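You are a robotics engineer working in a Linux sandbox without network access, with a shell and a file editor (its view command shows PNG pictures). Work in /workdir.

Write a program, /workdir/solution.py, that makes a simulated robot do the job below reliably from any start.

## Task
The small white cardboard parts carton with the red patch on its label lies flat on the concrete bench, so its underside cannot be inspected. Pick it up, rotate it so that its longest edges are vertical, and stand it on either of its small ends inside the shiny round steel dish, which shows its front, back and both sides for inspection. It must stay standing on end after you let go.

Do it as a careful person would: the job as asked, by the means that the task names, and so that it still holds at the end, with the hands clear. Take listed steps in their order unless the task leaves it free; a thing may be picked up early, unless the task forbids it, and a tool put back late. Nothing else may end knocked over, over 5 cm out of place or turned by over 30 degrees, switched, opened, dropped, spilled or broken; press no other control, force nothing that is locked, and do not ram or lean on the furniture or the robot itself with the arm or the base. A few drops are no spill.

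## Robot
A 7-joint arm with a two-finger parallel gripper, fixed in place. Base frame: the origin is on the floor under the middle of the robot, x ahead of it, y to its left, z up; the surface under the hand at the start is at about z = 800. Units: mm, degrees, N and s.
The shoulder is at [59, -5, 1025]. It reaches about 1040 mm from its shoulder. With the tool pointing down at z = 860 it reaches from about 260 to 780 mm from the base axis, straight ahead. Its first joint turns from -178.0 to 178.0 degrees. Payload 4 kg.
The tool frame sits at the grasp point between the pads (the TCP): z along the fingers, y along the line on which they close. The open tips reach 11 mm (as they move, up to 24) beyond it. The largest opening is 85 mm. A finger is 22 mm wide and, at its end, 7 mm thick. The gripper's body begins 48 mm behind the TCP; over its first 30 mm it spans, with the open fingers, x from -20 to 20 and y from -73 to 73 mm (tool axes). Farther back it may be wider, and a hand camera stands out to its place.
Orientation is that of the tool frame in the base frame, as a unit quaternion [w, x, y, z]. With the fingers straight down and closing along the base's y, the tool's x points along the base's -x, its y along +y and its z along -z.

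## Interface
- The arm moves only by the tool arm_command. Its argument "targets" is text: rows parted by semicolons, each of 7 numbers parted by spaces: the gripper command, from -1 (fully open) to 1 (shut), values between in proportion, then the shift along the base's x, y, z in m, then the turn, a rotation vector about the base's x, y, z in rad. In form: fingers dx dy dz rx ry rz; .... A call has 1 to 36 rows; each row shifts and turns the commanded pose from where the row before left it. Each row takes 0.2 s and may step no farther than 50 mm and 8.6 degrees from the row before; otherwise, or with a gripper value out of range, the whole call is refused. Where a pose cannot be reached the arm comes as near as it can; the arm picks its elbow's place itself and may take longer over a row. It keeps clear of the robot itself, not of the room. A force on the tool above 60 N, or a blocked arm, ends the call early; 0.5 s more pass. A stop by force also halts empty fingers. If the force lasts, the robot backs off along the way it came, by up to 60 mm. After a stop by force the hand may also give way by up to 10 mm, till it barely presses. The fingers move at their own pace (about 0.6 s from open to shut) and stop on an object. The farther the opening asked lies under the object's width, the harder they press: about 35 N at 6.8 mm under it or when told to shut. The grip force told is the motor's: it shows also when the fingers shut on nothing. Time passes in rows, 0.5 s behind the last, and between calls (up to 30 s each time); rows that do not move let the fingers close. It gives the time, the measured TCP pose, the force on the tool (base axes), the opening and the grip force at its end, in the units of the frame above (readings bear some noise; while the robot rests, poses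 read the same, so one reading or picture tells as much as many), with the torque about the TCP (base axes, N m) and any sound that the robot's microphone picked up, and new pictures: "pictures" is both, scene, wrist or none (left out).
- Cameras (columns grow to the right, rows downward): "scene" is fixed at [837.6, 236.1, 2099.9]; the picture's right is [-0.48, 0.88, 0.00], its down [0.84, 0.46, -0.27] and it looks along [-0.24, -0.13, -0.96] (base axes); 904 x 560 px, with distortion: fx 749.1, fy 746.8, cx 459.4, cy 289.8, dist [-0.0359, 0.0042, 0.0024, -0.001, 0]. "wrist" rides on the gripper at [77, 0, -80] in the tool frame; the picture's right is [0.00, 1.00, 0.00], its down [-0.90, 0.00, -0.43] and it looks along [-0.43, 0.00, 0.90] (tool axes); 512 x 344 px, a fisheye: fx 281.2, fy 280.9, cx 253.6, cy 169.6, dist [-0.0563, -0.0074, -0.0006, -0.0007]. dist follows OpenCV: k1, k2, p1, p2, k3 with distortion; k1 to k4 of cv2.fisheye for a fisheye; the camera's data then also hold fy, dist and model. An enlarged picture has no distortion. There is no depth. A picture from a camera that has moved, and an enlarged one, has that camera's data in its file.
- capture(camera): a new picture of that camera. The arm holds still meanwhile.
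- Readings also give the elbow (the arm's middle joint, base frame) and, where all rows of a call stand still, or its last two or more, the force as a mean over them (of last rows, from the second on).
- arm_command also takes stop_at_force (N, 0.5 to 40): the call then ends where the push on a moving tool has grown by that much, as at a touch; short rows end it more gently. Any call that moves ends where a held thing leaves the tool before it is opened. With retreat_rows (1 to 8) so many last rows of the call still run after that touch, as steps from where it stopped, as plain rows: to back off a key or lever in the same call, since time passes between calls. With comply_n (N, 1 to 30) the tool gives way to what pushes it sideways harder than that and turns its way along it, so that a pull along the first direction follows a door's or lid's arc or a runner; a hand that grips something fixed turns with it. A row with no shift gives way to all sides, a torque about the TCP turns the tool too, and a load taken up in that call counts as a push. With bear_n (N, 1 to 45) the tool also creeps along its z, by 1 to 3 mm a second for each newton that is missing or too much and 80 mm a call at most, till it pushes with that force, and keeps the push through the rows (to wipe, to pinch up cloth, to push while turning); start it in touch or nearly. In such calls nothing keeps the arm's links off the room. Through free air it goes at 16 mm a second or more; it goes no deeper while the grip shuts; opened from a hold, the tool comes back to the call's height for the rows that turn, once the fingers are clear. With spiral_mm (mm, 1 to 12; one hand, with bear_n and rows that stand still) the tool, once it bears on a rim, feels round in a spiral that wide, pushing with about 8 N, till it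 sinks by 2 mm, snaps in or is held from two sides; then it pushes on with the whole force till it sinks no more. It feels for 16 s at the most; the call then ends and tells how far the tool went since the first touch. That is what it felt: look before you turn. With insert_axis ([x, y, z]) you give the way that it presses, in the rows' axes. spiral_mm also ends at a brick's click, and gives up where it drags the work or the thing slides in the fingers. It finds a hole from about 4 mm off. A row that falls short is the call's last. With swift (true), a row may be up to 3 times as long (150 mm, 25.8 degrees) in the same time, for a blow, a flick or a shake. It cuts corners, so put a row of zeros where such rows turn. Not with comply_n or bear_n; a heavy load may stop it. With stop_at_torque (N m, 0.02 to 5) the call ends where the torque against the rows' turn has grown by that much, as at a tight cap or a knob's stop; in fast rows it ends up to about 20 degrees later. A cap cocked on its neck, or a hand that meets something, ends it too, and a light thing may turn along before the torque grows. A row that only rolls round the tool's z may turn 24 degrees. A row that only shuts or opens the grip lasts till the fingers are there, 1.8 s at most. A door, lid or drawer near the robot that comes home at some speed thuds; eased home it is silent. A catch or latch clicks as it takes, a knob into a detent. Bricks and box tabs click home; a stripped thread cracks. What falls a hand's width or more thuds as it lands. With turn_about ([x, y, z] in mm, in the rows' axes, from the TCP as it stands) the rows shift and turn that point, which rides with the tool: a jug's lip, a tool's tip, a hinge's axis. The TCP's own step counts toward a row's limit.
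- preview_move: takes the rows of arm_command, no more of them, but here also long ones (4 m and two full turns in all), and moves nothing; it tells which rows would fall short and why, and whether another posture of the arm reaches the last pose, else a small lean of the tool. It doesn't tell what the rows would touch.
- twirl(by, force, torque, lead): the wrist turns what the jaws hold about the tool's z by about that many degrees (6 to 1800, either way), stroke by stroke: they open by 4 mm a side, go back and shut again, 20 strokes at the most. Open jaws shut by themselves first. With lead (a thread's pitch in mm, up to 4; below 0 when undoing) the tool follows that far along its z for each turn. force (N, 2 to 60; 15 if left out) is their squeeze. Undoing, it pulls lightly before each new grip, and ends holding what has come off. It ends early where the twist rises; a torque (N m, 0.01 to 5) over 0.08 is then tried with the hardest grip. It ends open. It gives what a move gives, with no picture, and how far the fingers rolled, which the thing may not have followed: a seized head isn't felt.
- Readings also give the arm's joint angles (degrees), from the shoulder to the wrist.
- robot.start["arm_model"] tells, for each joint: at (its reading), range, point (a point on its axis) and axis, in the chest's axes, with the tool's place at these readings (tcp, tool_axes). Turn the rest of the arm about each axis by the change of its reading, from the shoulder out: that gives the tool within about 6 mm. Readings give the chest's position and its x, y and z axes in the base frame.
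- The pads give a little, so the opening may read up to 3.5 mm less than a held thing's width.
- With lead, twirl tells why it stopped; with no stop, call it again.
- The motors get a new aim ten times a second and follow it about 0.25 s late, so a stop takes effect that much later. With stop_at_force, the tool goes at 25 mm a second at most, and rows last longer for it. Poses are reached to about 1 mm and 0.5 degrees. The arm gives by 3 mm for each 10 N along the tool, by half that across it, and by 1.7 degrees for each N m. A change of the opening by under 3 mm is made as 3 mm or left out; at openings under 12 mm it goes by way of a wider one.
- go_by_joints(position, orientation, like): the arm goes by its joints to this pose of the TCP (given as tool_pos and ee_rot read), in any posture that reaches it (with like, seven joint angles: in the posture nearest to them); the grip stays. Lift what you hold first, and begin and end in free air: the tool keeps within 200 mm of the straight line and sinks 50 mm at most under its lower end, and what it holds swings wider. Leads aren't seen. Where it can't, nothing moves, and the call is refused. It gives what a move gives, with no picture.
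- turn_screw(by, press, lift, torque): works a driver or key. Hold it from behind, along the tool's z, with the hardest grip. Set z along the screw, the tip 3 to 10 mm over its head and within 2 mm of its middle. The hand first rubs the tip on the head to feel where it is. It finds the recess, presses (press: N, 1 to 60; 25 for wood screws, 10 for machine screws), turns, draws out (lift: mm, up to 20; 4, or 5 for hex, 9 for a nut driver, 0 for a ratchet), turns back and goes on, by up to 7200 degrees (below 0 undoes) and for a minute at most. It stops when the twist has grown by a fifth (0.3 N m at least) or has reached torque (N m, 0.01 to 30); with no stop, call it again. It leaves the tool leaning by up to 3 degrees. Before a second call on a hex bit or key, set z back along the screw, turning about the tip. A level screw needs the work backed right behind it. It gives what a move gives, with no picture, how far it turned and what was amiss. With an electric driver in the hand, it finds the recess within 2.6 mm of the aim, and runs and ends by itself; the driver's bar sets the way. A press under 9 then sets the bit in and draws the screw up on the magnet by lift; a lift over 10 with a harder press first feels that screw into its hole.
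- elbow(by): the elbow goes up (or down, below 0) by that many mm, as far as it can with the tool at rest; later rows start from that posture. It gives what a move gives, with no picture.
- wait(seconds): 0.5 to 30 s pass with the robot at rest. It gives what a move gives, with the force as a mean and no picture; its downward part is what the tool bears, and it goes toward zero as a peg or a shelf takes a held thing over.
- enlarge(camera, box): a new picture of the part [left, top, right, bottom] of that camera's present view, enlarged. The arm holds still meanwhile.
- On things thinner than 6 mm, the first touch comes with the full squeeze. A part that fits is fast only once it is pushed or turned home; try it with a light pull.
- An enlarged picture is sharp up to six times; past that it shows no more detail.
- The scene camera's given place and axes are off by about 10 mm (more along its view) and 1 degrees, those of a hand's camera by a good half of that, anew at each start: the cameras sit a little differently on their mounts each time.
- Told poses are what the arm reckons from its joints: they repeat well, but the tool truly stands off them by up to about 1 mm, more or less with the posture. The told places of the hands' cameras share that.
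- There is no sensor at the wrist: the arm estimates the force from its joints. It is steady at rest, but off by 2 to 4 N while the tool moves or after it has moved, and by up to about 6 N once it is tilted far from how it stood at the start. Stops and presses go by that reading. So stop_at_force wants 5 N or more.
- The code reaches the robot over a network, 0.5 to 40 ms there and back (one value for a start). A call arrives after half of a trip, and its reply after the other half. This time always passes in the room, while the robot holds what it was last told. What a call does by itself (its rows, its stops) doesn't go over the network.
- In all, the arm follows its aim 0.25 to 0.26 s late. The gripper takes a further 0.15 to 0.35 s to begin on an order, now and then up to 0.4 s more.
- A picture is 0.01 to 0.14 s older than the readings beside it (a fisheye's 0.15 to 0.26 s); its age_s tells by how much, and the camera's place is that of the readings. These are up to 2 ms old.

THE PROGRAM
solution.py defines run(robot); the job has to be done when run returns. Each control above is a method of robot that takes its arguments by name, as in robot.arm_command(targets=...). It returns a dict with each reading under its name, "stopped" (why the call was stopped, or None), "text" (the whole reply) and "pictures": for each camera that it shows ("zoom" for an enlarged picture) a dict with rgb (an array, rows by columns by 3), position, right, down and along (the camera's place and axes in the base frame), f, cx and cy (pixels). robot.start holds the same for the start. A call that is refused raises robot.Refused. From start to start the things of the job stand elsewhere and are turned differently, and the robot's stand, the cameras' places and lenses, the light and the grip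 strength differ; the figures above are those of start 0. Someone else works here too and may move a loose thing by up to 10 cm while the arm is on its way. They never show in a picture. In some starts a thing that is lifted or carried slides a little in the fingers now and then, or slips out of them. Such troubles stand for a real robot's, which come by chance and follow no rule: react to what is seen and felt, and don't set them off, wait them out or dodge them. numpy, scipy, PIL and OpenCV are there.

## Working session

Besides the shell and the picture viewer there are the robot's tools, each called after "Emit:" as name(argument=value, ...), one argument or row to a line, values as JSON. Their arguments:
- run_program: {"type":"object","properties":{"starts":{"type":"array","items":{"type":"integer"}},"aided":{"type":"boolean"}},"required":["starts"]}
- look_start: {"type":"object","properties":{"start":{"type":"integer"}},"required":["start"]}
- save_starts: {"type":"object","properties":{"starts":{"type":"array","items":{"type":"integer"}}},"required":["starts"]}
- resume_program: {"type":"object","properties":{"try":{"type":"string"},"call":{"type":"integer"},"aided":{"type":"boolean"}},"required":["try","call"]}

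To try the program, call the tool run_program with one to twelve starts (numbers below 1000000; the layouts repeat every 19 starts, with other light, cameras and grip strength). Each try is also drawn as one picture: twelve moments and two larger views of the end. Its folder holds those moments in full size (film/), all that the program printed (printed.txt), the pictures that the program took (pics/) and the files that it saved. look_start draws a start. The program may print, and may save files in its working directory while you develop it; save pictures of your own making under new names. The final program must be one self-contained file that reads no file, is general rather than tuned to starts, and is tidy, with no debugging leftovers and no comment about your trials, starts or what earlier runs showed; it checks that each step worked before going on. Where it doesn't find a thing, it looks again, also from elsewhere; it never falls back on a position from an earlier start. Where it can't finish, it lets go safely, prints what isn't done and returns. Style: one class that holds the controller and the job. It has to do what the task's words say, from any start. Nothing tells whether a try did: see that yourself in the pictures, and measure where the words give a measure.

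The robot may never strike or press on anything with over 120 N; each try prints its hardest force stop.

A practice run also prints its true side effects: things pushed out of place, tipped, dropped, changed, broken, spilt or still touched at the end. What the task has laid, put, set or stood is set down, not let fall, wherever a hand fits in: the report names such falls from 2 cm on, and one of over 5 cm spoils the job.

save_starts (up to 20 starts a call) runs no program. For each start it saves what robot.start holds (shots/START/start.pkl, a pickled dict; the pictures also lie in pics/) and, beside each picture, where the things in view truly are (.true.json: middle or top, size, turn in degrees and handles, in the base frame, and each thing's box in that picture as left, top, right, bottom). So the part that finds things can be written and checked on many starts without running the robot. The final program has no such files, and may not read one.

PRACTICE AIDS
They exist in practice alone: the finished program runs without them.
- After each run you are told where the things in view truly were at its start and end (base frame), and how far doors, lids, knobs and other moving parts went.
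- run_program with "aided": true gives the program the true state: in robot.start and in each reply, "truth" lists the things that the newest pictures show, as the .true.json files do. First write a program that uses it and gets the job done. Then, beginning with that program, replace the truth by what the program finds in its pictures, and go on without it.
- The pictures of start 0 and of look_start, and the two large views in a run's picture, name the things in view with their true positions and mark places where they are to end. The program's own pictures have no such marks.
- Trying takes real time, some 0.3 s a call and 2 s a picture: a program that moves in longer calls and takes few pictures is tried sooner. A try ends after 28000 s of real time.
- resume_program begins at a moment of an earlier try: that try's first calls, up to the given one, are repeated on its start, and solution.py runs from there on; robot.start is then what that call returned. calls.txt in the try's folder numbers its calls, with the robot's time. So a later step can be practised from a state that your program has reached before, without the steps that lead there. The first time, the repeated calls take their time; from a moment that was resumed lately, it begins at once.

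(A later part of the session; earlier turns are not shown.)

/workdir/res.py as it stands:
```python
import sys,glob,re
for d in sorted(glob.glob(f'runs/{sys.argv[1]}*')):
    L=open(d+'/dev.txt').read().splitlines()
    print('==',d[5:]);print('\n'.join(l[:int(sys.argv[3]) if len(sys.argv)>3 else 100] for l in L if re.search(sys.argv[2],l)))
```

```bash
cd /workdir && ls && wc -l main.py && python res.py 020_start389 'find|confirm|STOP|grip' 220 | head -60
```

```text
base0.py
calib.pkl
collect1.py
collect2.py
data.py
dev.py
ed.py
fing.py
h_drop.py
h_more.py
h_nudge.py
h_skew.py
kin.py
main.py
main_v1.py
mk.py
mont.py
ov.py
pics
proto0.py
res.py
runs
sh2.py
shift.pkl
shots
show.py
solution.py
start0
t1.py
t10.py
t11.py
t12.py
t13.py
t2.py
t3.py
t4.py
t5.py
t6.py
t7.py
t8.py
t9.py
vis.py
vis_old.py
1008 main.py
== 020_start389
2 find S [664, 9, 818] q0.71 tilt0 up2 err[4, -4, 0]
18 find W [661, 12, 818] q0.73 tilt0 up2 err[1, -1, 0]
21 confirm [660, 13, 818] q0.79 tilt0 up2 err[0, 0, 0] moved 0.9 0.0
24 STOP stopped in row 2: the force on the tool changed by as much a [654.1, 18.4, 850.5] [1.0, 1.3, 0.5] 85.2
31 find W [636, -61, 818] q0.48 tilt0 up2 err[1, -3, 0]
33 find WW [636, -60, 818] q0.53 tilt0 up2 err[1, -2, 0]
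39 find W [636, -60, 818] q0.67 tilt0 up2 err[1, -2, 0]
42 find WW [636, -60, 818] q0.64 tilt0 up2 err[1, -2, 0]
52 confirm [636, -59, 818] q0.72 tilt0 up2 err[1, -1, 0] moved 1.3 0.1
57 confirm [636, -59, 818] q0.70 tilt0 up2 err[1, -1, 0] moved 0.3 0.2
73 grip 66.8 28.6 cost -2 el 32 az -43 skew 0 [  62.   76.   70.  118.   45.  -12. -127.]
79 find W [636, -60, 818] q0.80 tilt0 up2 err[-1, -1, 0]
82 confirm [637, -60, 818] q0.78 tilt0 up2 err[0, -1, 0] moved 0.3 0.0
86 confirm [637, -60, 818] q0.69 tilt0 up2 err[0, -1, 0] moved 0.4 0.0
88 grip 60.0 30.9 cost 7 el 55 az -43 skew 0 [ 29.  44.  31. 106.  27.  13. -78.]
103 STOP stopped in row 19: the force on the tool changed by as much  [629.3, -270.6, 870.5] [2.6, 1.8, 0.9] 60.0
```

```bash
cd /workdir && sed -n 1,360p main.py
```

```text
"""Picks up the parts carton and stands it on a small end in the steel dish.

The carton is gripped at a slant to its long axis, so that the hand is clear of the bench both
while the carton lies and while it stands. Things are found by fitting their edges to pictures.
Lengths are in mm and angles in degrees; the columns of an "axes" matrix are a body's own axes.
"""
import functools
import itertools
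from types import SimpleNamespace

import cv2
import numpy as np
from scipy.spatial.transform import Rotation

X, Y, UP = np.eye(3)
SIGNS = np.array(list(itertools.product((-1.0, 1.0), repeat=3)))

BENCH = 800.0
WORK_MIDDLE, WORK_SPAN = np.array([700.0, 0.0, BENCH]), 480
HALF = np.array([50.0, 30.0, 17.5])     # the carton's half length, width and thickness
PATCH = (-15.0, 25.0, -30.0, 0.0)       # the red patch on the label: x from, x to, y from, y to
GYRATION = 32.0                         # the radius at which the bench's friction resists its turning
RIM_RADIUS, RIM_Z = 73.0, BENCH + 42
FLOOR_RADIUS, FLOOR_Z = 60.0, BENCH + 14

OPEN, SHUT, FULL_OPENING = -1, 1, 85.0
WRIST_LENGTH = 309.5                    # from the middle of the wrist to the TCP
REACH = (280.0, 724.0)                  # from the shoulder to the middle of the wrist
CAMERA_PLACE, CAMERA_AXIS = np.array([77.0, 0, -80]), np.array([-0.43, 0, 0.9])

CARTON_GLIMPSED, CARTON_SEEN, CARTON_CLEAR, CARTON_SURE = 0.34, 0.39, 0.52, 0.68      # qualities of fits
DISH_GLIMPSED, DISH_SEEN = 0.36, 0.5
HOVER, CLOSE_LOOK, LIFT, CARRY, OVER_DISH = 160.0, 70.0, 120.0, 55.0, 45.0
ATTEMPTS = 16


# Geometry

def turn(vector):
    return Rotation.from_rotvec(vector, degrees=True).as_matrix()


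def turn_vector(axes):
    return Rotation.from_matrix(axes).as_rotvec(degrees=True)


def unit(vector):
    return vector / (np.linalg.norm(vector) + 1e-9)


def heading(azimuth):
    return turn(azimuth * UP) @ X


def azimuth_of(vector):
    return np.degrees(np.arctan2(vector[1], vector[0]))


def level_distance(a, b):
    return np.linalg.norm((a - b)[..., :2], axis=-1)


def tool_axes(x, z):
    return np.column_stack([x, np.cross(z, x), z])


def dipped_axes(azimuth, dip):
    """The tool facing this azimuth and pointing down by this angle, with its camera on top."""
    return turn(azimuth * UP) @ turn((90 + dip) * Y) @ turn(180 * UP)


def pose_gap(a, b):
    """Distance and angle between two poses, each given as (position, axes)."""
    return np.linalg.norm(a[0] - b[0]), np.linalg.norm(turn_vector(a[1] @ b[1].T))


def swing_between(a, b):
    """The least turn that takes the direction a to b."""
    normal = np.cross(a, b)
    return unit(normal) * np.degrees(np.arctan2(np.linalg.norm(normal), a @ b))


def squared(axes):
    """The axes, tipped so that the one nearest to the vertical is vertical."""
    upward = axes[:, np.abs(axes[2]).argmax()]
    return turn(swing_between(upward * np.sign(upward[2]), UP)) @ axes


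def path(start, end, stride=40.0, long_way=False):
    """Poses on a straight line, along which the tool's z swings evenly and the tool rolls about it."""
    (p0, r0), (p1, r1) = start, end
    swing = swing_between(r0[:, 2], r1[:, 2])
    roll = turn_vector((turn(swing) @ r0).T @ r1)[2]
    if long_way:
        roll -= np.copysign(360, roll)
    count = 1 + int(max(np.linalg.norm(p1 - p0) / stride, np.hypot(np.linalg.norm(swing), roll) / 7.5))
    return [(p0 + t * (p1 - p0), turn(t * swing) @ r0 @ turn(t * roll * UP)) for t in np.linspace(0, 1, count + 1)]


def rows_of(poses, grip):
    steps = [np.r_[grip, (p1 - p0) / 1000, np.radians(turn_vector(r1 @ r0.T))]
             for (p0, r0), (p1, r1) in zip(poses, poses[1:])]
    return ';'.join(' '.join(f'{value:.6f}' for value in step) for step in steps)


def corners(carton):
    return carton.centre + SIGNS * HALF @ carton.axes.T


def hand_boxes(opening):
    """The hand as boxes (low corner, high corner) in the tool frame. The first nine show to its camera."""
    h = opening / 2
    tip = 11 + 57 * (np.sqrt(1 - (h / 57 - 0.087) ** 2) - 0.755)
    finger = [((-11, h, tip - 38), (11, h + 8, tip)),
              ((-11, h + 6, tip - 40), (11, h + 14, tip - 9)),
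              ((-19, h + 1, tip - 62), (19, h + 31, tip - 37)),
              ((-20, h - 12, -78), (20, h + 31, tip - 58))]
    boxes = finger + [((a[0], -b[1], a[2]), (b[0], -a[1], b[2])) for a, b in finger]
    boxes += [((-20, -30, -78), (20, 30, -50)), ((-38, -42, -145), (38, 42, -72)),
              ((-62, -18, -115), (-38, 18, -77)), ((62, -15, -108), (98, 15, -72)),
              ((38, -46, -170), (85, 46, -138)), ((-47, -47, -310), (47, 47, -145))]
    return np.array(boxes, float)


@functools.lru_cache
def hand_points(*openings):
    """Points along the edges of the hand's boxes."""
    boxes = np.concatenate([hand_boxes(opening) for opening in openings])
    grid = np.array([p for p in itertools.product(np.linspace(0, 1, 5), repeat=3) if sum(v in (0, 1) for v in p) > 1])
    return (boxes[:, :1] + grid * (boxes[:, 1:] - boxes[:, :1])).reshape(-1, 3)


def clearance(points, dish):
    """The least room between these points and the bench or the dish, when they come from above."""
    radius, z = level_distance(points, dish.centre), points[:, 2]
    inner_wall = np.interp(z, (FLOOR_Z, RIM_Z), (FLOOR_RADIUS, RIM_RADIUS - 3))
    inside = np.minimum(inner_wall - radius, z - FLOOR_Z)
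    return np.minimum(z - BENCH, np.maximum.reduce([z - RIM_Z, radius - RIM_RADIUS - 3, inside])).min()


def slanted_grips():
    """Yields the ways to hold the carton, as its pose in the tool frame, its width and a penalty."""
    for across, end, side, slant, camera, back, along in itertools.product(
            (1, 2), (1, -1), (1, -1), (25, 32, 39, 45, 50, 55, 62), (1, -1), (0, 4, 8), (0, 12, 24)):
        third = 3 - across
        foot, face = end * X, side * np.eye(3)[third]
        cos, sin = np.cos(np.radians(slant)), np.sin(np.radians(slant))
        tool = tool_axes(camera * (sin * foot + cos * face), cos * foot - sin * face)
        throat = 36 if across == 1 else 24      # free depth behind the TCP, less when the fingers are close
        centre = (HALF[0] * cos + HALF[third] * sin - throat + back) * UP + along * foot @ tool
        eye_over_face = tool @ (CAMERA_PLACE - centre) @ face - HALF[third]
        penalty = abs(slant - 45) + 1.5 * back + along + 5 * across + 1.5 * max(0, 25 - eye_over_face)
        yield SimpleNamespace(centre=centre, axes=tool.T), 2 * HALF[across], penalty


def in_fingers(centres, axes):
    """Whether cartons with these centres (tool frame) lie between the pads and clear of the palm."""
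    between_pads = np.all(np.abs((10 * UP - centres) @ axes) < HALF + 3, axis=1)
    return between_pads & (centres[:, 2] - np.abs(axes[2]) @ HALF > -46)


def standing_pose(held, dish, azimuth):
    """The tool pose, facing this azimuth, at which a carton held thus (tool frame) stands in the dish."""
    down = held.axes[:, 0] * np.sign(held.axes[2, 0])
    ahead = unit(UP - down * down[2])
    axes = tool_axes(heading(azimuth), -UP) @ tool_axes(ahead, down).T
    return dish.centre + HALF[0] * UP - axes @ held.centre, axes


def standing_room(held, width, dish):
    """The room that the hand has, shut and open, while a carton held thus stands in the dish."""
    position, axes = standing_pose(held, dish, 0)
    return clearance(position + hand_points(FULL_OPENING, width) @ axes.T, dish)


def way_up(axes):
    """The steepest direction in which the fingers pass along what lies between them."""
    return unit(UP - axes[:, 1] * axes[2, 1])


def pushed(carton, lever, push):
    """Roughly where a push, given at this lever from its centre, leaves a carton that rests on the bench."""
    glide = push * GYRATION ** 2 / (GYRATION ** 2 + lever @ lever)
    axes = turn(np.degrees(np.cross(lever, glide)) / GYRATION ** 2) @ squared(carton.axes)
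    return SimpleNamespace(centre=np.append((carton.centre + glide)[:2], BENCH + np.abs(axes[2]) @ HALF), axes=axes)


def stands_in(carton, dish):
    return abs(carton.axes[2, 0]) > 0.99 and level_distance(corners(carton), dish.centre).max() < RIM_RADIUS


# Pictures

def make_view(picture, shift=0.0):
    """A camera with its picture as whiteness and redness, and a mask of where the view is clear."""
    rgb = np.log(picture['rgb'].astype(np.float32) + 12)
    view = SimpleNamespace(
        position=picture['position'] + shift, fisheye=picture['model'] == 'fisheye',
        axes=np.array([picture['right'], picture['down'], picture['along']]),
        fx=picture['f'], fy=picture['fy'], cx=picture['cx'], cy=picture['cy'],
        dist=[float(k) for k in picture['dist']],
        tones=np.dstack([rgb.min(2), rgb[..., 0] - rgb[..., 1]]),
        clear=np.zeros(rgb.shape[:2], np.float32), slopes={}, lines={})
    view.clear[2:-2, 2:-2] = 1
    if view.fisheye:
        rows, columns = np.indices(view.clear.shape)
        view.clear[np.hypot(columns - view.cx, rows - view.cy) > 0.96 * view.fx] = 0
    return view


def project(view, points):
    local = ((points - view.position) @ view.axes.T).astype(np.float32)
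    x, y, z = local[..., 0], local[..., 1], local[..., 2]
    k = view.dist
    if view.fisheye:
        r = np.hypot(x, y) + 1e-6
        t = np.minimum(np.arctan2(r, z), 1.45)
        s = t * t
        gain = t * (1 + s * (k[0] + s * (k[1] + s * (k[2] + s * k[3])))) / r
        x, y = x * gain, y * gain
    else:
        z = np.maximum(z, 1)
        x, y = x / z, y / z
        s = np.minimum(x * x + y * y, 1.5)
        gain = 1 + s * (k[0] + s * (k[1] + s * k[4]))
        x, y = (x * gain + 2 * k[2] * x * y + k[3] * (s + 2 * x * x),
                y * gain + 2 * k[3] * x * y + k[2] * (s + 2 * y * y))
    return np.stack([view.cx + view.fx * x, view.cy + view.fy * y], -1).astype(np.float32)


def sample(image, pixels):
    values = cv2.remap(image, pixels.reshape(len(pixels), -1, 2), None, cv2.INTER_LINEAR)
    return values.reshape(pixels.shape[:-1] + image.shape[2:])


def hide(view, points):
    """Marks the part of the picture that the convex body with these corners covers."""
    a, b = np.triu_indices(len(points), 1)
    share = np.linspace(0, 1, 5)[:, None, None]
    points = (points[a] * share + points[b] * (1 - share)).reshape(-1, 3)
    hull = cv2.convexHull(project(view, points).round().astype(np.int32))
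    cv2.fillConvexPoly(view.clear, hull, 0)
    cv2.polylines(view.clear, [hull], True, 0, 6)


def slopes(tones, blur):
    """Gradients of whiteness and redness, scaled so that any clear edge has a length near 1."""
    smooth = cv2.GaussianBlur(tones, (0, 0), blur)
    gx, gy = (cv2.Sobel(smooth, cv2.CV_32F, *d) * (blur / 8) for d in ((1, 0), (0, 1)))
    size = 2 * int(1.5 * blur + 0.5) + 1
    scale = cv2.dilate(np.hypot(gx, gy), np.ones((size, size))) + np.float32([0.012, 0.025])
    gx, gy = gx / scale, gy / scale
    return np.dstack([gx[..., 0], gy[..., 0], gx[..., 1], gy[..., 1]])


def view_slopes(view, blur):
    if blur not in view.slopes:
        view.slopes[blur] = slopes(view.tones, blur)
    return view.slopes[blur]


def view_lines(view, blur):
    """Edge directions as doubled angles, which don't depend on which side is brighter."""
    if blur not in view.lines:
        gx, gy = np.moveaxis(view_slopes(view, 1)[..., :2], -1, 0)
        lines = cv2.GaussianBlur(np.dstack([gx * gx - gy * gy, 2 * gx * gy]), (0, 0), blur)
        view.lines[blur] = lines / np.sqrt(np.sum(lines ** 2, -1, keepdims=True) + 0.15 ** 2)
    return view.lines[blur]


def trace(view, curves):
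    """Pixels, unit normals and spacings of curves given as points (..., samples, 3)."""
    pixels = project(view, curves)
    along = np.gradient(pixels, axis=-2)
    spacing = np.hypot(along[..., 0], along[..., 1]) + 1e-6
    return pixels, along[..., ::-1] * np.float32([1, -1]) / spacing[..., None], spacing


def segments(pairs):
    share = np.linspace(0.06, 0.94, 12)[:, None]
    return np.array([np.array(a) * (1 - share) + np.array(b) * share for a, b in pairs])


def square_grid(middle, span, step):
    offsets = np.arange(-span, span + 1, step)
    return np.dstack(np.meshgrid(offsets, offsets)) + middle[:2]


def in_work_area(places):
    distance = np.hypot(places[..., 0], places[..., 1])
    return (distance > 380) & (distance < 1040)


def in_batches(score, *arrays):
    return np.concatenate([score(*(a[i:i + 2000] for a in arrays)) for i in range(0, len(arrays[0]), 2000)])


def climb(score, start, spread, blurs=(4, 2, 1), crowd=160):
    """Maximises score(trials, blur) by a shrinking random search, from blurred to sharp."""
    random = np.random.default_rng(0)
    best, cover = np.array(start, float), np.diag(np.square(spread, dtype=float))
    for blur in np.repeat(blurs, 5):
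        trials = random.multivariate_normal(best, cover, crowd)
        trials[0] = best
        elite = trials[np.argsort(-score(trials, int(blur)))[:crowd // 10]]
        cover = 0.25 * cover + 0.75 * (elite - best).T @ (elite - best) / len(elite)
        best = elite[:4].mean(0)
    return best, float(score(best[None], blurs[-1])[0])


def camera_shift(view, position, axes):
    """How far the hand camera sits off its told place (tool frame), judged by the open pads' edges."""
    pad = np.array([[(7.7, 42.4, 10.6), (-6.7, 42.4, 10.6)],
                    [(-9.7, 42.4, 6.6), (-9.7, 42.4, -21.4)],
                    [(9.7, 45.1, -21.4), (9.7, 45.1, 9.6)]])
    edges = segments(np.vstack([pad, pad[:, ::-1] * [1, -1, 1]]))

    def score(shifts, blur):
        pixels, normals, _ = trace(view, (edges - shifts[:, None, None]) @ axes.T + position)
        return -np.sum(sample(view_slopes(view, blur), pixels)[..., :2] * normals, -1).mean((1, 2))

    shifts = np.array(list(itertools.product(range(-16, 17, 2), range(-18, 19, 2), range(-24, 25, 3))), float)
    return climb(score, shifts[score(shifts, 2).argmax()], (1.5, 1.5, 2), blurs=(2, 1))


# Finding the dish

def dish_score(view, places, blur):
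    """How well dishes at these places (x, y) agree with the picture, by their rims and floors."""
    ring = turn(np.arange(0, 360, 6)[:, None] * UP) @ X
    centres = np.insert(places, 2, 0, axis=1)[:, None]
    rim, floor = centres + RIM_RADIUS * ring + RIM_Z * UP, centres + FLOOR_RADIUS * ring + FLOOR_Z * UP
    pixels, normals, _ = trace(view, np.stack([rim, floor], 1))
    lines = sample(view_lines(view, blur), pixels)
    nx, ny = normals[..., 0], normals[..., 1]
    match = lines[..., 0] * (nx * nx - ny * ny) + lines[..., 1] * 2 * nx * ny
    weight = sample(view.clear, pixels)
    at_rim = floor + (view.position - floor) * (RIM_Z - FLOOR_Z) / (view.position[2] - FLOOR_Z)
    weight[:, 1] *= 0.7 * (level_distance(at_rim, centres) < RIM_RADIUS - 3)
    return np.sum(match * weight, (1, 2)) / np.maximum(weight.sum((1, 2)), 50)


def find_dish(view, middle, span):
    grid = square_grid(middle, span, 4)
    places = grid[in_work_area(grid)]
    guess = places[in_batches(lambda part: dish_score(view, part, 2), places).argmax()]
    place, quality = climb(lambda trials, blur: dish_score(view, trials, blur), guess, (3, 3), (2, 1), 60)
    return SimpleNamespace(centre=np.append(place, FLOOR_Z), quality=quality)


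# Finding the carton

def carton_model():
    """Edges (twelve of the box, four of the patch), the faces that they border, and blank spots."""
    pairs, borders = [], []
    for a, b in itertools.combinations(SIGNS, 2):
        same = np.flatnonzero(a == b)
        if len(same) == 2:
            pairs.append((a * HALF, b * HALF))
            borders.append([i + 3 * (a[i] > 0) for i in same])
```

```bash
cd /workdir && sed -n 360,690p main.py
```

```text
            borders.append([i + 3 * (a[i] > 0) for i in same])
    x0, x1, y0, y1 = PATCH
    ring = [(x0, y0, HALF[2]), (x1, y0, HALF[2]), (x1, y1, HALF[2]), (x0, y1, HALF[2])]
    pairs += zip(ring, ring[1:] + ring[:1])
    grid = list(itertools.product((-0.75, -0.25, 0.25, 0.75), repeat=2))
    spots = np.array([np.insert(grid, face % 3, 1 if face > 2 else -1, axis=1) * HALF for face in range(6)])
    spots[5, :, :2] = list(itertools.product((-42, -24, 6, 38), (-24, -18, -12, -6)))
    return segments(pairs), np.array(borders), spots


EDGES, BORDERS, SPOTS = carton_model()
LABEL_UP, LABEL_DOWN, ON_SIDE, ON_END = np.eye(3), turn(180 * X), turn(90 * X), turn(90 * Y)
FLIPS = np.array([np.eye(3), turn(180 * X), turn(180 * Y), turn(180 * UP)])
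SLIDING = np.diag([5.0, 5, 0, 0, 0, 4])[[0, 1, 5]]
LEANING = np.diag([6.0, 6, 0, 12, 12, 5])[[0, 1, 3, 4, 5]]


def surface(carton):
    return carton.centre + np.vstack([*EDGES, *SPOTS]) @ carton.axes.T


def carton_score(view, centres, turns, blur):
    """How well cartons at these poses agree with the picture: about 0.25 by chance, 0.7 when right."""
    def placed(points):
        return (points.reshape(-1, 3) @ turns.transpose(0, 2, 1) + centres[:, None]).reshape(-1, *points.shape)

    eye = np.einsum('nji,nj->ni', turns, view.position - centres)
    facing = np.hstack([-eye - HALF, eye - HALF]) / np.linalg.norm(eye, axis=1, keepdims=True)
    shown = np.clip(facing / 0.08, 0, 1)
    first, second = shown[:, BORDERS[:, 0]], shown[:, BORDERS[:, 1]]
    weight = np.hstack([np.maximum(first, second) - 0.6 * np.minimum(first, second),
                        np.repeat(1.5 * shown[:, 5:], 4, 1)])
    pixels, normals, spacing = trace(view, placed(EDGES))
    found, clear = sample(view_slopes(view, blur), pixels), sample(view.clear, pixels)
    across = np.concatenate([found[:, :12, :, :2], found[:, 12:, :, 2:]], 1)
    across = (np.sum(across * normals, -1) * clear).reshape(-1, 16, 3, 4).mean(-1)
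    across[:, :12] = np.abs(across[:, :12])
    match = across.mean(-1) + 0.4 * (1 - clear.mean(-1))
    weight = weight * spacing.mean(-1)
    pixels = project(view, placed(SPOTS))
    area = np.maximum(facing, 0) / np.tile(HALF, 2)
    red = sample(view.tones, pixels)[..., 1]
    red = np.clip((red - red.mean(-1, keepdims=True) - 0.06) / 0.1, 0, 1)
    red[:, 5, 8:12] = 1 - red[:, 5, 8:12]
    blemish = (np.sum(sample(view_slopes(view, 1), pixels) ** 2, -1) + red) * sample(view.clear, pixels)
    return (np.sum(weight * match, 1) / (weight.sum(1) + 1e-6)
            - 0.6 * np.sum(area * blemish.mean(-1), 1) / (area.sum(1) + 1e-6))


def agreement(views, centres, turns, blur):
    return np.mean([in_batches(lambda c, t: carton_score(view, c, t, blur), centres, turns) for view in views], 0)


def resting_centres(places, turns, dish):
    """Centres of cartons at these places whose lowest corners rest on the bench or in the dish."""
    support = np.where(level_distance(places[:, :2], dish.centre[:2]) < RIM_RADIUS, FLOOR_Z, BENCH)
    return np.column_stack([places[:, :2], support + np.abs(turns[:, 2]) @ HALF])


def fit_carton(views, carton, freedom, dish=None, **effort):
    """Refines a pose. Each row of freedom is a likely shift and turn; given the dish, the carton rests."""
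    def poses(trials):
        change = trials @ freedom
        centres, turns = carton.centre + change[:, :3], turn(change[:, 3:]) @ carton.axes
        return centres if dish is None else resting_centres(centres, turns, dish), turns

    def score(trials, blur):
        return agreement(views, *poses(trials), blur) - 0.002 * np.sum(trials ** 2, 1)

    best, quality = climb(score, np.zeros(len(freedom)), np.ones(len(freedom)), **effort)
    centres, turns = poses(best[None])
    return SimpleNamespace(centre=centres[0], axes=turns[0], quality=quality)


def face_pattern(half, yaw, labelled, step):
    """The gradients that an upturned white face gives when seen from straight above."""
    x, y = np.moveaxis(square_grid(np.zeros(2), 22 * step, step) @ turn(yaw * UP)[:2, :2], -1, 0)

    def inside(x0, x1, y0, y1):
        return np.clip(np.minimum.reduce([x - x0, x1 - x, y - y0, y1 - y]) / step + 0.5, 0, 1)

    patch = inside(*PATCH) * labelled
    face = inside(-half[0], half[0], -half[1], half[1])
    return slopes(np.dstack([face - 0.5 * patch, patch]).astype(np.float32), 1)


def outline_guesses(view, middle, span, step=3):
    """Poses at which the picture shows the outline of a face that the carton may turn upward."""
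    grid = square_grid(middle, span, step)
    for rest in (LABEL_UP, LABEL_DOWN, ON_SIDE, ON_END):
        half, labelled = np.abs(rest) @ HALF, rest is LABEL_UP
        pixels = project(view, np.insert(grid, 2, BENCH + 2 * half[2], axis=2))
        field = slopes(sample(view.tones, pixels), 1) * sample(view.clear, pixels)[..., None]
        field = np.pad(field, ((22, 22), (22, 22), (0, 0)))
        yaws = np.arange(0, 360 if labelled else 180, 7.5)
        match = np.array([cv2.matchTemplate(field, face_pattern(half, yaw, labelled, step), cv2.TM_CCORR)
                          for yaw in yaws])
        best = match.max(0) * in_work_area(grid)
        for _ in range(2):
            row, column = np.unravel_index(best.argmax(), best.shape)
            yaw = yaws[match[:, row, column].argmax()]
            yield SimpleNamespace(centre=np.append(grid[row, column], BENCH), axes=turn(yaw * UP) @ rest)
            best[level_distance(grid, grid[row, column]) < 30] = 0


def dish_guesses(views, dish, rests):
    """For each way of resting, the likeliest pose in the dish, whose bright floor may hide a top face."""
    grid = square_grid(dish.centre, 54, 6)
    places = grid[level_distance(grid, dish.centre[:2]) < 56]
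    for rest in rests:
        turns = np.repeat(turn(np.arange(0, 360, 10)[:, None] * UP) @ rest, len(places), 0)
        centres = resting_centres(np.tile(places, (36, 1)), turns, dish)
        best = agreement(views, centres, turns, 3).argmax()
        yield SimpleNamespace(centre=centres[best], axes=turns[best])


def ranked_fits(views, guesses, freedom, dish, **effort):
    """The guesses refined, each with its label on the side that suits the pictures, best first."""
    fits = [fit_carton(views, guess, freedom, dish, **effort) for guess in guesses]
    for fit in fits:
        scores = agreement(views, np.tile(fit.centre, (4, 1)), fit.axes @ FLIPS, 1)
        fit.axes, fit.quality = fit.axes @ FLIPS[scores.argmax()], scores.max()
    return sorted(fits, key=lambda fit: -fit.quality)


def may_lean(carton, dish):
    """Whether the carton is clearly tilted and may be propped by the dish's rim or by a low thing."""
    points = surface(carton)
    gap = np.hypot(level_distance(points, dish.centre) - RIM_RADIUS, points[:, 2] - RIM_Z).min()
    low_on_bench = level_distance(carton.centre, dish.centre) > RIM_RADIUS and abs(carton.axes[2, 2]) > 0.9
    return np.abs(carton.axes[2]).max() < 0.988 and (gap < 10 or low_on_bench)


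def find_carton(views, middle, span, dish, last_seen=()):
    """The carton's best pose in this area: square on a face, unless two views show that it leans."""
    guesses = [guess for view in views for guess in outline_guesses(view, middle, span)]
    fits = ranked_fits(views, guesses, SLIDING, dish, blurs=(2, 1), crowd=60)
    near_dish = level_distance(dish.centre, middle) < span + RIM_RADIUS and (
        fits[0].quality < CARTON_SURE or level_distance(fits[0].centre, dish.centre) < RIM_RADIUS)
    guesses = [*fits[:3], *last_seen, *dish_guesses(views, dish, [ON_END, ON_END @ FLIPS[2]] if near_dish else [])]
    best = ranked_fits(views, guesses, SLIDING, dish)[0]
    if best.quality > CARTON_SURE or len(views) < 2:
        return best
    propped = [turn(pitch * Y) @ rest for pitch in (12, 28) for rest in (LABEL_UP, LABEL_DOWN, ON_SIDE)]
    rolled = [SimpleNamespace(centre=fit.centre, axes=fit.axes @ turn(roll * X))
              for fit in fits[:2] for roll in (30, -30) if near_dish]
    guesses = [best, *fits[:3], *rolled, *dish_guesses(views, dish, propped if near_dish else [])]
    fits = ranked_fits(views, ranked_fits(views, guesses, LEANING, dish)[:3], LEANING / 2, dish)
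    for fit in fits:
        if fit.quality > best.quality + 0.06 and may_lean(fit, dish):
            return fit
        fit.axes = squared(fit.axes)
    return ranked_fits(views, [best] + fits, SLIDING, dish)[0]


class CartonJob:
    """Holds the robot and does the job. A step that doesn't work raises RuntimeError."""

    def __init__(self, robot):
        self.robot = robot
        self.state = robot.start
        self.setbacks = (RuntimeError, robot.Refused)
        joints = np.array(self.state['arm_model']['point'])
        self.shoulder = self.state['chest position'] + joints[1] @ self.state['chest axes']
        self.grip = OPEN
        self.camera_shifts = []
        self.dish = None
        self.last_place = None      # where the carton was last seen or felt
        self.grasp = None
        self.pick_pose = None       # the tool's pose when it took the carton
        self.held = None            # the held carton, in the tool frame
        self.set_in_dish = False

    # Moving

    def pose(self):
        w, x, y, z = self.state['ee_rot']
        return np.array(self.state['tool_pos'], float), Rotation.from_quat([x, y, z, w]).as_matrix()

    def wrist_offset(self, position, axes):
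        return position - WRIST_LENGTH * axes[:, 2] - self.shoulder

    def within_reach(self, position, axes):
        """The pose, shifted level toward or away from the shoulder as far as the arm needs."""
        offset = self.wrist_offset(position, axes)
        distance = np.clip(np.linalg.norm(offset), REACH[0] + 50, REACH[1] - 20)
        level = offset * [1, 1, 0]
        return position + unit(level) * np.sqrt(max(distance ** 2 - offset[2] ** 2, 0)) - level, axes

    def reach_cost(self, position, axes):
        distance = np.linalg.norm(self.wrist_offset(position, axes))
        if not REACH[0] < distance < REACH[1]:
            return np.inf
        return 0.5 * max(0, REACH[0] + 60 - distance, distance - REACH[1] + 40)

    def can_follow(self, poses):
        stride = len(poses) // 35 + 1
        reply = self.robot.preview_move(targets=rows_of(poses[:-1:stride] + poses[-1:], self.grip))
        return 'every row is in reach' in reply['text']

    def follow(self, poses, **options):
        """Goes through the poses; returns why the arm stopped early, or None."""
        for first in range(0, len(poses) - 1, 36):
            self.state = self.robot.arm_command(targets=rows_of(poses[first:first + 37], self.grip), **options)
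            self.check_hold()
            if self.state['stopped']:
                break
        return self.state['stopped']

    def check_arrival(self, goal):
        distance, angle = pose_gap(self.pose(), goal)
        if distance > 8 or angle > 4:
            raise RuntimeError(f'the arm fell {distance:.0f} mm short ({self.state["stopped"]})')

    def move(self, position, axes, **options):
        self.follow(path(self.pose(), (position, axes)), **options)
        self.check_arrival((position, axes))

    def swing_to(self, position, axes):
        """Goes by the joints, to a posture with the elbow up."""
        x, y, z, w = Rotation.from_matrix(axes).as_quat().tolist()
        like = [-float(azimuth_of(self.wrist_offset(position, axes))), 50, 0, 90, 0, 20, 0]
        self.state = self.robot.go_by_joints(position=position.tolist(), orientation=[w, x, y, z], like=like)
        self.check_hold()
        self.check_arrival((position, axes))

    def travel(self, position, axes):
        """Takes the hand to a pose high in free air."""
        self.rise(min(position[2], BENCH + 185))
        goal = (position, axes)
        if pose_gap(self.pose(), goal)[1] < 30 and self.can_follow(path(self.pose(), goal)):
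            self.move(*goal)
        else:
            self.swing_to(*goal)

    def rise(self, height):
        position, axes = self.pose()
        if position[2] < height - 10:
            clear = (position + min(CLOSE_LOOK, height - position[2]) * UP, axes)
            top = self.within_reach(np.append(position[:2], height), axes)
            self.follow(path(self.pose(), clear) + path(clear, top)[1:])

    def set_grip(self, grip):
        self.grip = grip
        self.state = self.robot.arm_command(targets=f'{grip} 0 0 0 0 0 0')

    def check_hold(self):
        if self.held and (self.state['opening'] < 20 or self.state['grip_force'] < 3):
            self.held = None
            self.last_place = self.pose()[0]
            raise RuntimeError('the carton is not in the fingers')

    # Looking

    def picture(self, camera):
        self.state = self.robot.arm_command(targets=f'{self.grip} 0 0 0 0 0 0', pictures=camera)
        self.check_hold()
        return self.state['pictures'][camera]

    def scene_view(self):
        return make_view(self.picture('scene'))

    def wrist_view(self):
        """A view from the hand camera, whose place is corrected by the pads, with the fingers masked."""
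        picture = self.picture('wrist')
        position, axes = self.pose()
        if self.state['opening'] > FULL_OPENING - 2:
            shift, quality = camera_shift(make_view(picture), position, axes)
            if quality > 0.7:
                self.camera_shifts.append(shift)
        view = make_view(picture, axes @ np.median(self.camera_shifts or [np.zeros(3)], axis=0))
        for low, high in hand_boxes(self.state['opening'])[:9]:
            hide(view, position + (low + high + SIGNS * (high - low)) / 2 @ axes.T)
        return view

    def viewpoint(self, target, axes, height):
        """A pose at this height from which the hand camera looks at the target."""
        along = axes @ CAMERA_AXIS
        camera = target + along * (height + axes[2] @ CAMERA_PLACE - target[2]) / along[2]
        return self.within_reach(camera - axes @ CAMERA_PLACE, axes)

    def lookout(self, spot):
        return self.viewpoint(np.append(spot[:2], BENCH), dipped_axes(azimuth_of(spot), 55), BENCH + 220)

    def views(self, likely_place=None):
        """Yields ever more views, each with the area to search: from here first, then from elsewhere."""
        spots = [distance * heading(azimuth) for distance in (650, 820) for azimuth in (0, 28, -28)]
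        if likely_place is not None:
            yield self.wrist_view(), likely_place, 200
            spots = [likely_place, likely_place + 130 * np.cross(UP, heading(azimuth_of(likely_place)))] + spots
        yield self.scene_view(), WORK_MIDDLE, WORK_SPAN
        for spot in spots:
            try:
                self.travel(*self.lookout(spot))
            except self.robot.Refused:
                continue
            yield self.wrist_view(), spot, 250
            yield self.scene_view(), WORK_MIDDLE, WORK_SPAN

    def locate_dish(self):
        for view, middle, span in self.views():
            dish = find_dish(view, middle, span)
            if dish.quality > DISH_SEEN:
                self.dish = dish
                return
        raise LookupError('the dish was not found')

    def refresh_dish(self, view, span=150):
        dish = find_dish(view, self.dish.centre, span)
        if dish.quality > DISH_SEEN:
            self.dish = dish
        return dish.quality > DISH_SEEN

    def measure_carton(self, last_seen):
        """Looks for the carton from here and, as long as there is doubt, also from either side."""
        here = position, axes = self.pose()
        aside = np.cross(UP, unit(axes[:, 2] * [1, 1, 0]))
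        aside *= -np.sign(aside @ self.wrist_offset(*here))
        views = []
        for step, enough in ((0, CARTON_SURE), (80, CARTON_CLEAR), (-100, CARTON_SEEN)):
            if step:
                self.follow(path(self.pose(), self.within_reach(position + step * aside, axes)))
            views.append(self.wrist_view())
            if level_distance(self.dish.centre, last_seen.centre) < 280:
                self.refresh_dish(views[-1])
            carton = find_carton(views, last_seen.centre, 170, self.dish, [last_seen])
            if carton.quality > enough:
                break
        if len(views) > 1:
            self.move(*here)
        return carton if carton.quality > CARTON_SEEN else None
```

```bash
cd /workdir && sed -n 690,1010p main.py
```

```text
        return carton if carton.quality > CARTON_SEEN else None

    def see_held(self, view):
        """Measures how the carton sits in the fingers, where it may have slid, and masks it in the view."""
        position, axes = self.pose()
        x, y, z = axes.T
        centres = self.held.centre + square_grid(np.zeros(2), 54, 2).reshape(-1, 2) @ [X, UP]
        centres = centres[in_fingers(centres, self.grasp.held.axes)]
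        turned = axes @ self.grasp.held.axes
        scores = agreement([view], position + centres @ axes.T, np.tile(turned, (len(centres), 1, 1)), 3)
        centre = centres[np.argmax(scores - 0.002 * np.linalg.norm(centres - self.held.centre, axis=1))]
        freedom = np.array([np.r_[2 * x, 0, 0, 0], np.r_[2 * z, 0, 0, 0], np.r_[y, 0, 0, 0], np.r_[0, 0, 0, 1.7 * y]])
        fit = fit_carton([view], SimpleNamespace(centre=position + axes @ centre, axes=turned), freedom)
        held = SimpleNamespace(centre=(fit.centre - position) @ axes, axes=axes.T @ fit.axes)
        if fit.quality < CARTON_GLIMPSED or standing_room(held, self.grasp.width, self.dish) < 4:
            raise RuntimeError('the carton does not sit well in the fingers')
        self.held = held
        hide(view, corners(fit))

    # Picking up

    def grasps(self, carton):
        """The grips that have room and are in reach here and also have room at the dish, best first."""
        options = []
        outward, present = heading(azimuth_of(carton.centre - self.shoulder)), self.pose()[1][:, 2]
        for held, width, penalty in slanted_grips():
            square = carton.axes @ held.axes.T
            if square[2, 2] > -0.45 or square[2, 0] < -0.3 or abs(square[2, 1]) > 0.72:
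                continue
            if standing_room(held, width, self.dish) < 10:
                continue
            position = carton.centre - square @ held.centre
            for skew in (0, 10, -10, 20, -20):
                axes = turn(skew * UP) @ square
                points = position + hand_points(FULL_OPENING, width) @ axes.T
                rooms = [clearance(points + step * way_up(axes), self.dish) for step in (0, 10, 25)]
                cost = (penalty + 2 * abs(skew) + 3 * max(0, 12 - min(rooms[1:])) + 30 * abs(axes[2, 1])
                        - (25 * outward + 3 * present) @ axes[:, 2] + self.reach_cost(position, axes))
                if min(rooms) > 2 and cost < np.inf:
                    options.append(SimpleNamespace(held=held, width=width, axes=carton.axes.T @ axes, cost=cost))
        return sorted(options, key=lambda grasp: grasp.cost)

    @staticmethod
    def grasp_pose(carton, grasp, above=0.0):
        axes = carton.axes @ grasp.axes
        return carton.centre - carton.axes @ (grasp.held.centre @ grasp.held.axes) + above * way_up(axes), axes

    def choose_grasp(self, carton, barred):
        """The best grip whose orientation isn't barred, or None."""
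        for grasp in self.grasps(carton):
            if all(pose_gap(self.grasp_pose(carton, grasp), pose)[1] > 9 for pose in barred):
                return grasp
        return None

    def hover_pose(self, carton, grasp):
        position, axes = self.grasp_pose(carton, grasp)
        return self.viewpoint(carton.centre, axes, position[2] + HOVER)

    def confirm(self, carton, least_quality):
        """The carton's refined pose, or None if it is no longer there."""
        fit = fit_carton([self.wrist_view()], carton, SLIDING / 2, self.dish)
        distance, angle = pose_gap((fit.centre, fit.axes), (carton.centre, carton.axes))
        return fit if fit.quality > least_quality and distance < 9 and angle < 7 else None

    def lower_around(self, carton, grasp):
        """Brings the open fingers down beside the carton. Returns it as seen there, or None if it is gone."""
        self.move(*self.grasp_pose(carton, grasp, CLOSE_LOOK))
        carton = self.confirm(carton, max(CARTON_GLIMPSED, carton.quality - 0.25))
        if carton is None:
            return None
        self.move(*self.grasp_pose(carton, grasp, CLOSE_LOOK - 4))
        self.move(*self.grasp_pose(carton, grasp), stop_at_force=10)
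        return self.confirm(carton, CARTON_GLIMPSED)

    def pushes(self, carton):
        """Yields fingertip pushes after which the carton can be gripped, as (cost, the tool's first and last pose)."""
        flat = squared(carton.axes)
        level = np.flatnonzero(np.abs(flat[2]) < 0.5)
        for (i, j), sign, (share, length) in itertools.product(
                (level, level[::-1]), (1, -1), ((0, 50), (0, 90), (0.75, 45), (-0.75, 45))):
            ahead, lever = sign * flat[:, i], share * HALF[j] * flat[:, j]
            steps = [pushed(carton, lever, step * ahead) for step in np.linspace(0, length, 4)]
            gaps = [level_distance(surface(step), self.dish.centre).min() - RIM_RADIUS for step in steps]
            grasps = self.grasps(steps[-1])
            if not grasps or gaps[-1] < 3 or min(gaps) < min(gaps[0] - 3, 3):
                continue
            touch = np.append((carton.centre + lever - HALF[i] * ahead)[:2], BENCH + 16)
            for veer, dip in itertools.product((0, 45, -45), (45, 70)):
                axes = dipped_axes(azimuth_of(ahead) + veer, dip)
                way = touch - 24 * axes[:, 2] + np.linspace(-30, length, 5)[:, None] * ahead
                room = min(clearance(position + hand_points(0) @ axes.T, self.dish) for position in way)
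                cost = grasps[0].cost + abs(veer) / 5 + sum(self.reach_cost(position, axes) for position in way[::4])
                if room > 5 and cost < np.inf:
                    yield cost, (way[0], axes), (way[-1], axes)

    def nudge(self, carton):
        """Shifts or turns a carton that lies too awkwardly to be gripped."""
        for _, first, last in sorted(self.pushes(carton), key=lambda push: push[0]):
            position, axes = first
            try:
                self.travel(*self.within_reach(position + HOVER * UP, axes))
            except self.robot.Refused:
                continue
            if self.can_follow([self.pose(), first, last]):
                self.set_grip(SHUT)
                self.move(position + CLOSE_LOOK * UP, axes)
                self.move(*first, stop_at_force=10)
                self.follow(path(first, last), stop_at_force=10)
                self.move(*first)
                self.clear_hand()
                return
        raise RuntimeError('there is no room or reach to grip the carton')

    def take(self, carton):
        """Goes to the carton, follows it if it is moved, and grips it. False if it isn't seen there."""
        barred, refused_from_here, measured = [], [], False
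        for _ in range(24):
            grasp = self.choose_grasp(carton, barred + refused_from_here)
            hover = self.hover_pose(carton, grasp) if grasp else self.lookout(carton.centre)
            distance, angle = pose_gap(self.pose(), hover)
            if not measured or distance > 60 or angle > 25:
                try:
                    self.travel(*hover)
                except self.robot.Refused:
                    refused_from_here.append(hover)
                    continue
                refused_from_here = []
                carton = self.measure_carton(carton)
                if carton is None:
                    return False
                if self.set_in_dish and stands_in(carton, self.dish):
                    return True
                self.last_place, measured = carton.centre, True
            elif grasp is None:
                self.nudge(carton)
                barred, measured = [], False
            elif not self.can_follow([self.pose(), self.grasp_pose(carton, grasp, CLOSE_LOOK),
                                      self.grasp_pose(carton, grasp)]):
                barred.append(hover)
            else:
                try:
                    if seen := self.lower_around(carton, grasp):
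                        self.close_on(seen, grasp)
                        return True
                except RuntimeError as problem:
                    print(f'Trying another grip: {problem}.')
                    self.clear_hand()
                    barred.append(hover)
                measured = False
        raise RuntimeError('the fingers could not be brought around the carton')

    def close_on(self, carton, grasp):
        self.grasp, self.set_in_dish = grasp, False
        self.pick_pose = position, axes = self.pose()
        self.set_grip(SHUT)
        for _ in range(5):
            if self.state['opening'] > grasp.width + 0.9:     # wedged askew: each new grip squares it more
                self.set_grip(OPEN)
                self.set_grip(SHUT)
        if not -4 < self.state['opening'] - grasp.width < 2.5:
            raise RuntimeError('the fingers did not close flat on the carton')
        self.held = SimpleNamespace(centre=(carton.centre - position) @ axes * [1, 0, 1], axes=grasp.held.axes)
        self.check_hold()

    def lift(self):
        self.rise(max(self.pose()[0][2] + CARRY, BENCH + LIFT))
        self.see_held(self.wrist_view())

    # Standing it in the dish

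    def over_dish(self, azimuth, above, short=0.0, aside=0.0):
        position, axes = standing_pose(self.held, self.dish, azimuth)
        return position + turn(azimuth * UP) @ [-short, aside, above], axes

    def carry_path(self, goal, long_way):
        """A path that keeps the hand and the carton over the dish's rim, and bows in when far out."""
        poses = path(self.pose(), goal, 30, long_way)
        body = np.vstack([corners(self.held), hand_points(self.grasp.width)])
        middle = (poses[0][0] + goal[0]) / 2 * [1, 1, 0]
        bow = unit(middle) * np.clip(np.linalg.norm(middle) - 700, 0, min(60, level_distance(poses[0][0], goal[0]) / 4))
        for t, (position, axes) in zip(np.linspace(0, 1, len(poses))[1:], poses[1:]):
            position -= 4 * t * (1 - t) * bow
            position[2] = max(position[2], FLOOR_Z + CARRY - (body @ axes[2]).min())
        return poses[:1] + [pose for a, b in zip(poses, poses[1:]) for pose in path(a, b, 45)[1:]]

    def carry_to_dish(self):
        """Turns the carton upright on the way to just before the dish. Returns the hand's azimuth."""
        outward = azimuth_of(self.dish.centre - self.shoulder)
        azimuths = [outward + offset for offset in (25, -25, 35, -35, 10, -10, 50, -50, 70, -70)]
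        azimuths.sort(key=lambda azimuth: self.reach_cost(*self.over_dish(azimuth, 0, 35))
                      + self.reach_cost(*self.over_dish(azimuth, 0)))
        for azimuth, long_way in itertools.product(azimuths, (False, True)):
            goal = self.over_dish(azimuth, CARRY, 35)
            poses = self.carry_path(goal, long_way)
            if len(poses) < 40 and self.can_follow(poses + path(goal, self.over_dish(azimuth, -10))[1:]):
                self.follow(poses)
                self.check_arrival(poses[-1])
                return azimuth
        self.rise(BENCH + 240)
        self.swing_to(*self.over_dish(azimuths[0], 170, 35))
        self.move(*self.over_dish(azimuths[0], CARRY, 35))
        return azimuths[0]

    def sight_dish(self, azimuth):
        """Finds the dish past the held carton, stepping back or aside for a better view if need be."""
        for step in (None, (65, 90, 0), (100, 90, 140), (100, 90, -140), (100, 170, 0)):
            if step:
                self.follow(path(self.pose(), self.within_reach(*self.over_dish(azimuth, *step))))
            view = self.wrist_view()
            self.see_held(view)
            dish = find_dish(view, self.dish.centre, 150)
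            unmoved = level_distance(dish.centre, self.dish.centre) < 10
            if dish.quality > (DISH_GLIMPSED if unmoved else DISH_SEEN):
                self.dish = dish
                return
        self.dish = None
        raise RuntimeError('the dish is not where it was')

    def set_down(self, azimuth):
        """Lowers the carton till it touches, and checks by the height that this is the dish's floor."""
        for _ in range(5):
            self.sight_dish(azimuth)
            position, axes = self.over_dish(azimuth, OVER_DISH)
            shift = level_distance(position, self.pose()[0])
            self.move(position, axes)
            if shift > 15:
                self.sight_dish(azimuth)
                if level_distance(self.over_dish(azimuth, 0)[0], position) > 15:
                    continue
            aim = self.over_dish(azimuth, OVER_DISH)
            near, under = self.over_dish(azimuth, 10), self.over_dish(azimuth, -12)
            self.move(*aim)
            touched = self.follow(path(aim, near, 5) + path(near, under, 1.5)[1:], stop_at_force=7)
            if touched and abs(self.pose()[0][2] - self.over_dish(azimuth, 0)[0][2]) < 8:
                return
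            self.move(*aim)
        raise RuntimeError('the carton did not come to rest on the floor of the dish')

    def let_go(self):
        """Opens the fingers and backs them away. Returns where the carton was left."""
        position, axes = self.pose()
        carton = SimpleNamespace(centre=position + axes @ self.held.centre, axes=axes @ self.held.axes)
        self.held, self.last_place = None, carton.centre
        self.set_grip(OPEN)
        self.follow(path(self.pose(), (self.pose()[0] - 90 * axes[:, 2], axes), 15))
        return carton

    def left_standing(self, carton):
        view = self.wrist_view()
        carton.axes = squared(carton.axes)
        carton = fit_carton([view], carton, SLIDING / 2, self.dish)
        hide(view, corners(carton))
        return carton.quality > CARTON_SEEN and self.refresh_dish(view, 20) and stands_in(carton, self.dish)

    # The job

    def attempt(self):
        """One go at the job from wherever the carton is now. True when it is seen standing in the dish."""
        if self.dish is None:
            self.locate_dish()
        for view, middle, span in self.views(self.last_place):
            guess = find_carton([view], middle, span, self.dish)
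            if guess.quality > CARTON_GLIMPSED and self.take(guess):
                break
        else:
            raise LookupError('the carton was not found')
        if not self.held:
            return True
        self.lift()
        self.set_down(self.carry_to_dish())
        carton = self.let_go()
        self.set_in_dish = True
        return self.left_standing(carton)

    def put_back(self):
        """Sets the held carton down where it was taken, or else under the hand."""
        position, axes = self.pick_pose
        try:
            if level_distance(self.pose()[0], position) > 25 or pose_gap(self.pose(), self.pick_pose)[1] > 5:
                self.travel(*self.within_reach(position + HOVER * UP, axes))
            self.move(np.append(position[:2], self.pose()[0][2]), axes)
        except self.setbacks:
            position, axes = self.pose()
        if self.held:
            self.follow(path(self.pose(), (np.append(position[:2], BENCH), axes), 3), stop_at_force=7)
            self.let_go()

    def clear_hand(self):
        """Leaves the hand empty, open and well above the bench."""
        try:
            if self.held:
                self.put_back()
        except self.setbacks as problem:
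            print(f'While setting the carton back: {problem}.')
        self.held = None
        if self.state['opening'] > 20:
            self.set_grip(OPEN)
        self.rise(BENCH + 200)
        self.set_grip(OPEN)

    def run(self):
        outcome = 'Not done: the carton was not seen standing on end in the dish.'
        for _ in range(ATTEMPTS):
            try:
                if self.attempt():
                    outcome = 'Done: the carton stands on end in the dish.'
                    break
            except self.setbacks as problem:
                print(f'Setback: {problem}.')
            except LookupError as problem:
                print(f'Giving up: {problem}.')
                break
            finally:
                self.clear_hand()
        print(outcome)


def run(robot):
    CartonJob(robot).run()
```

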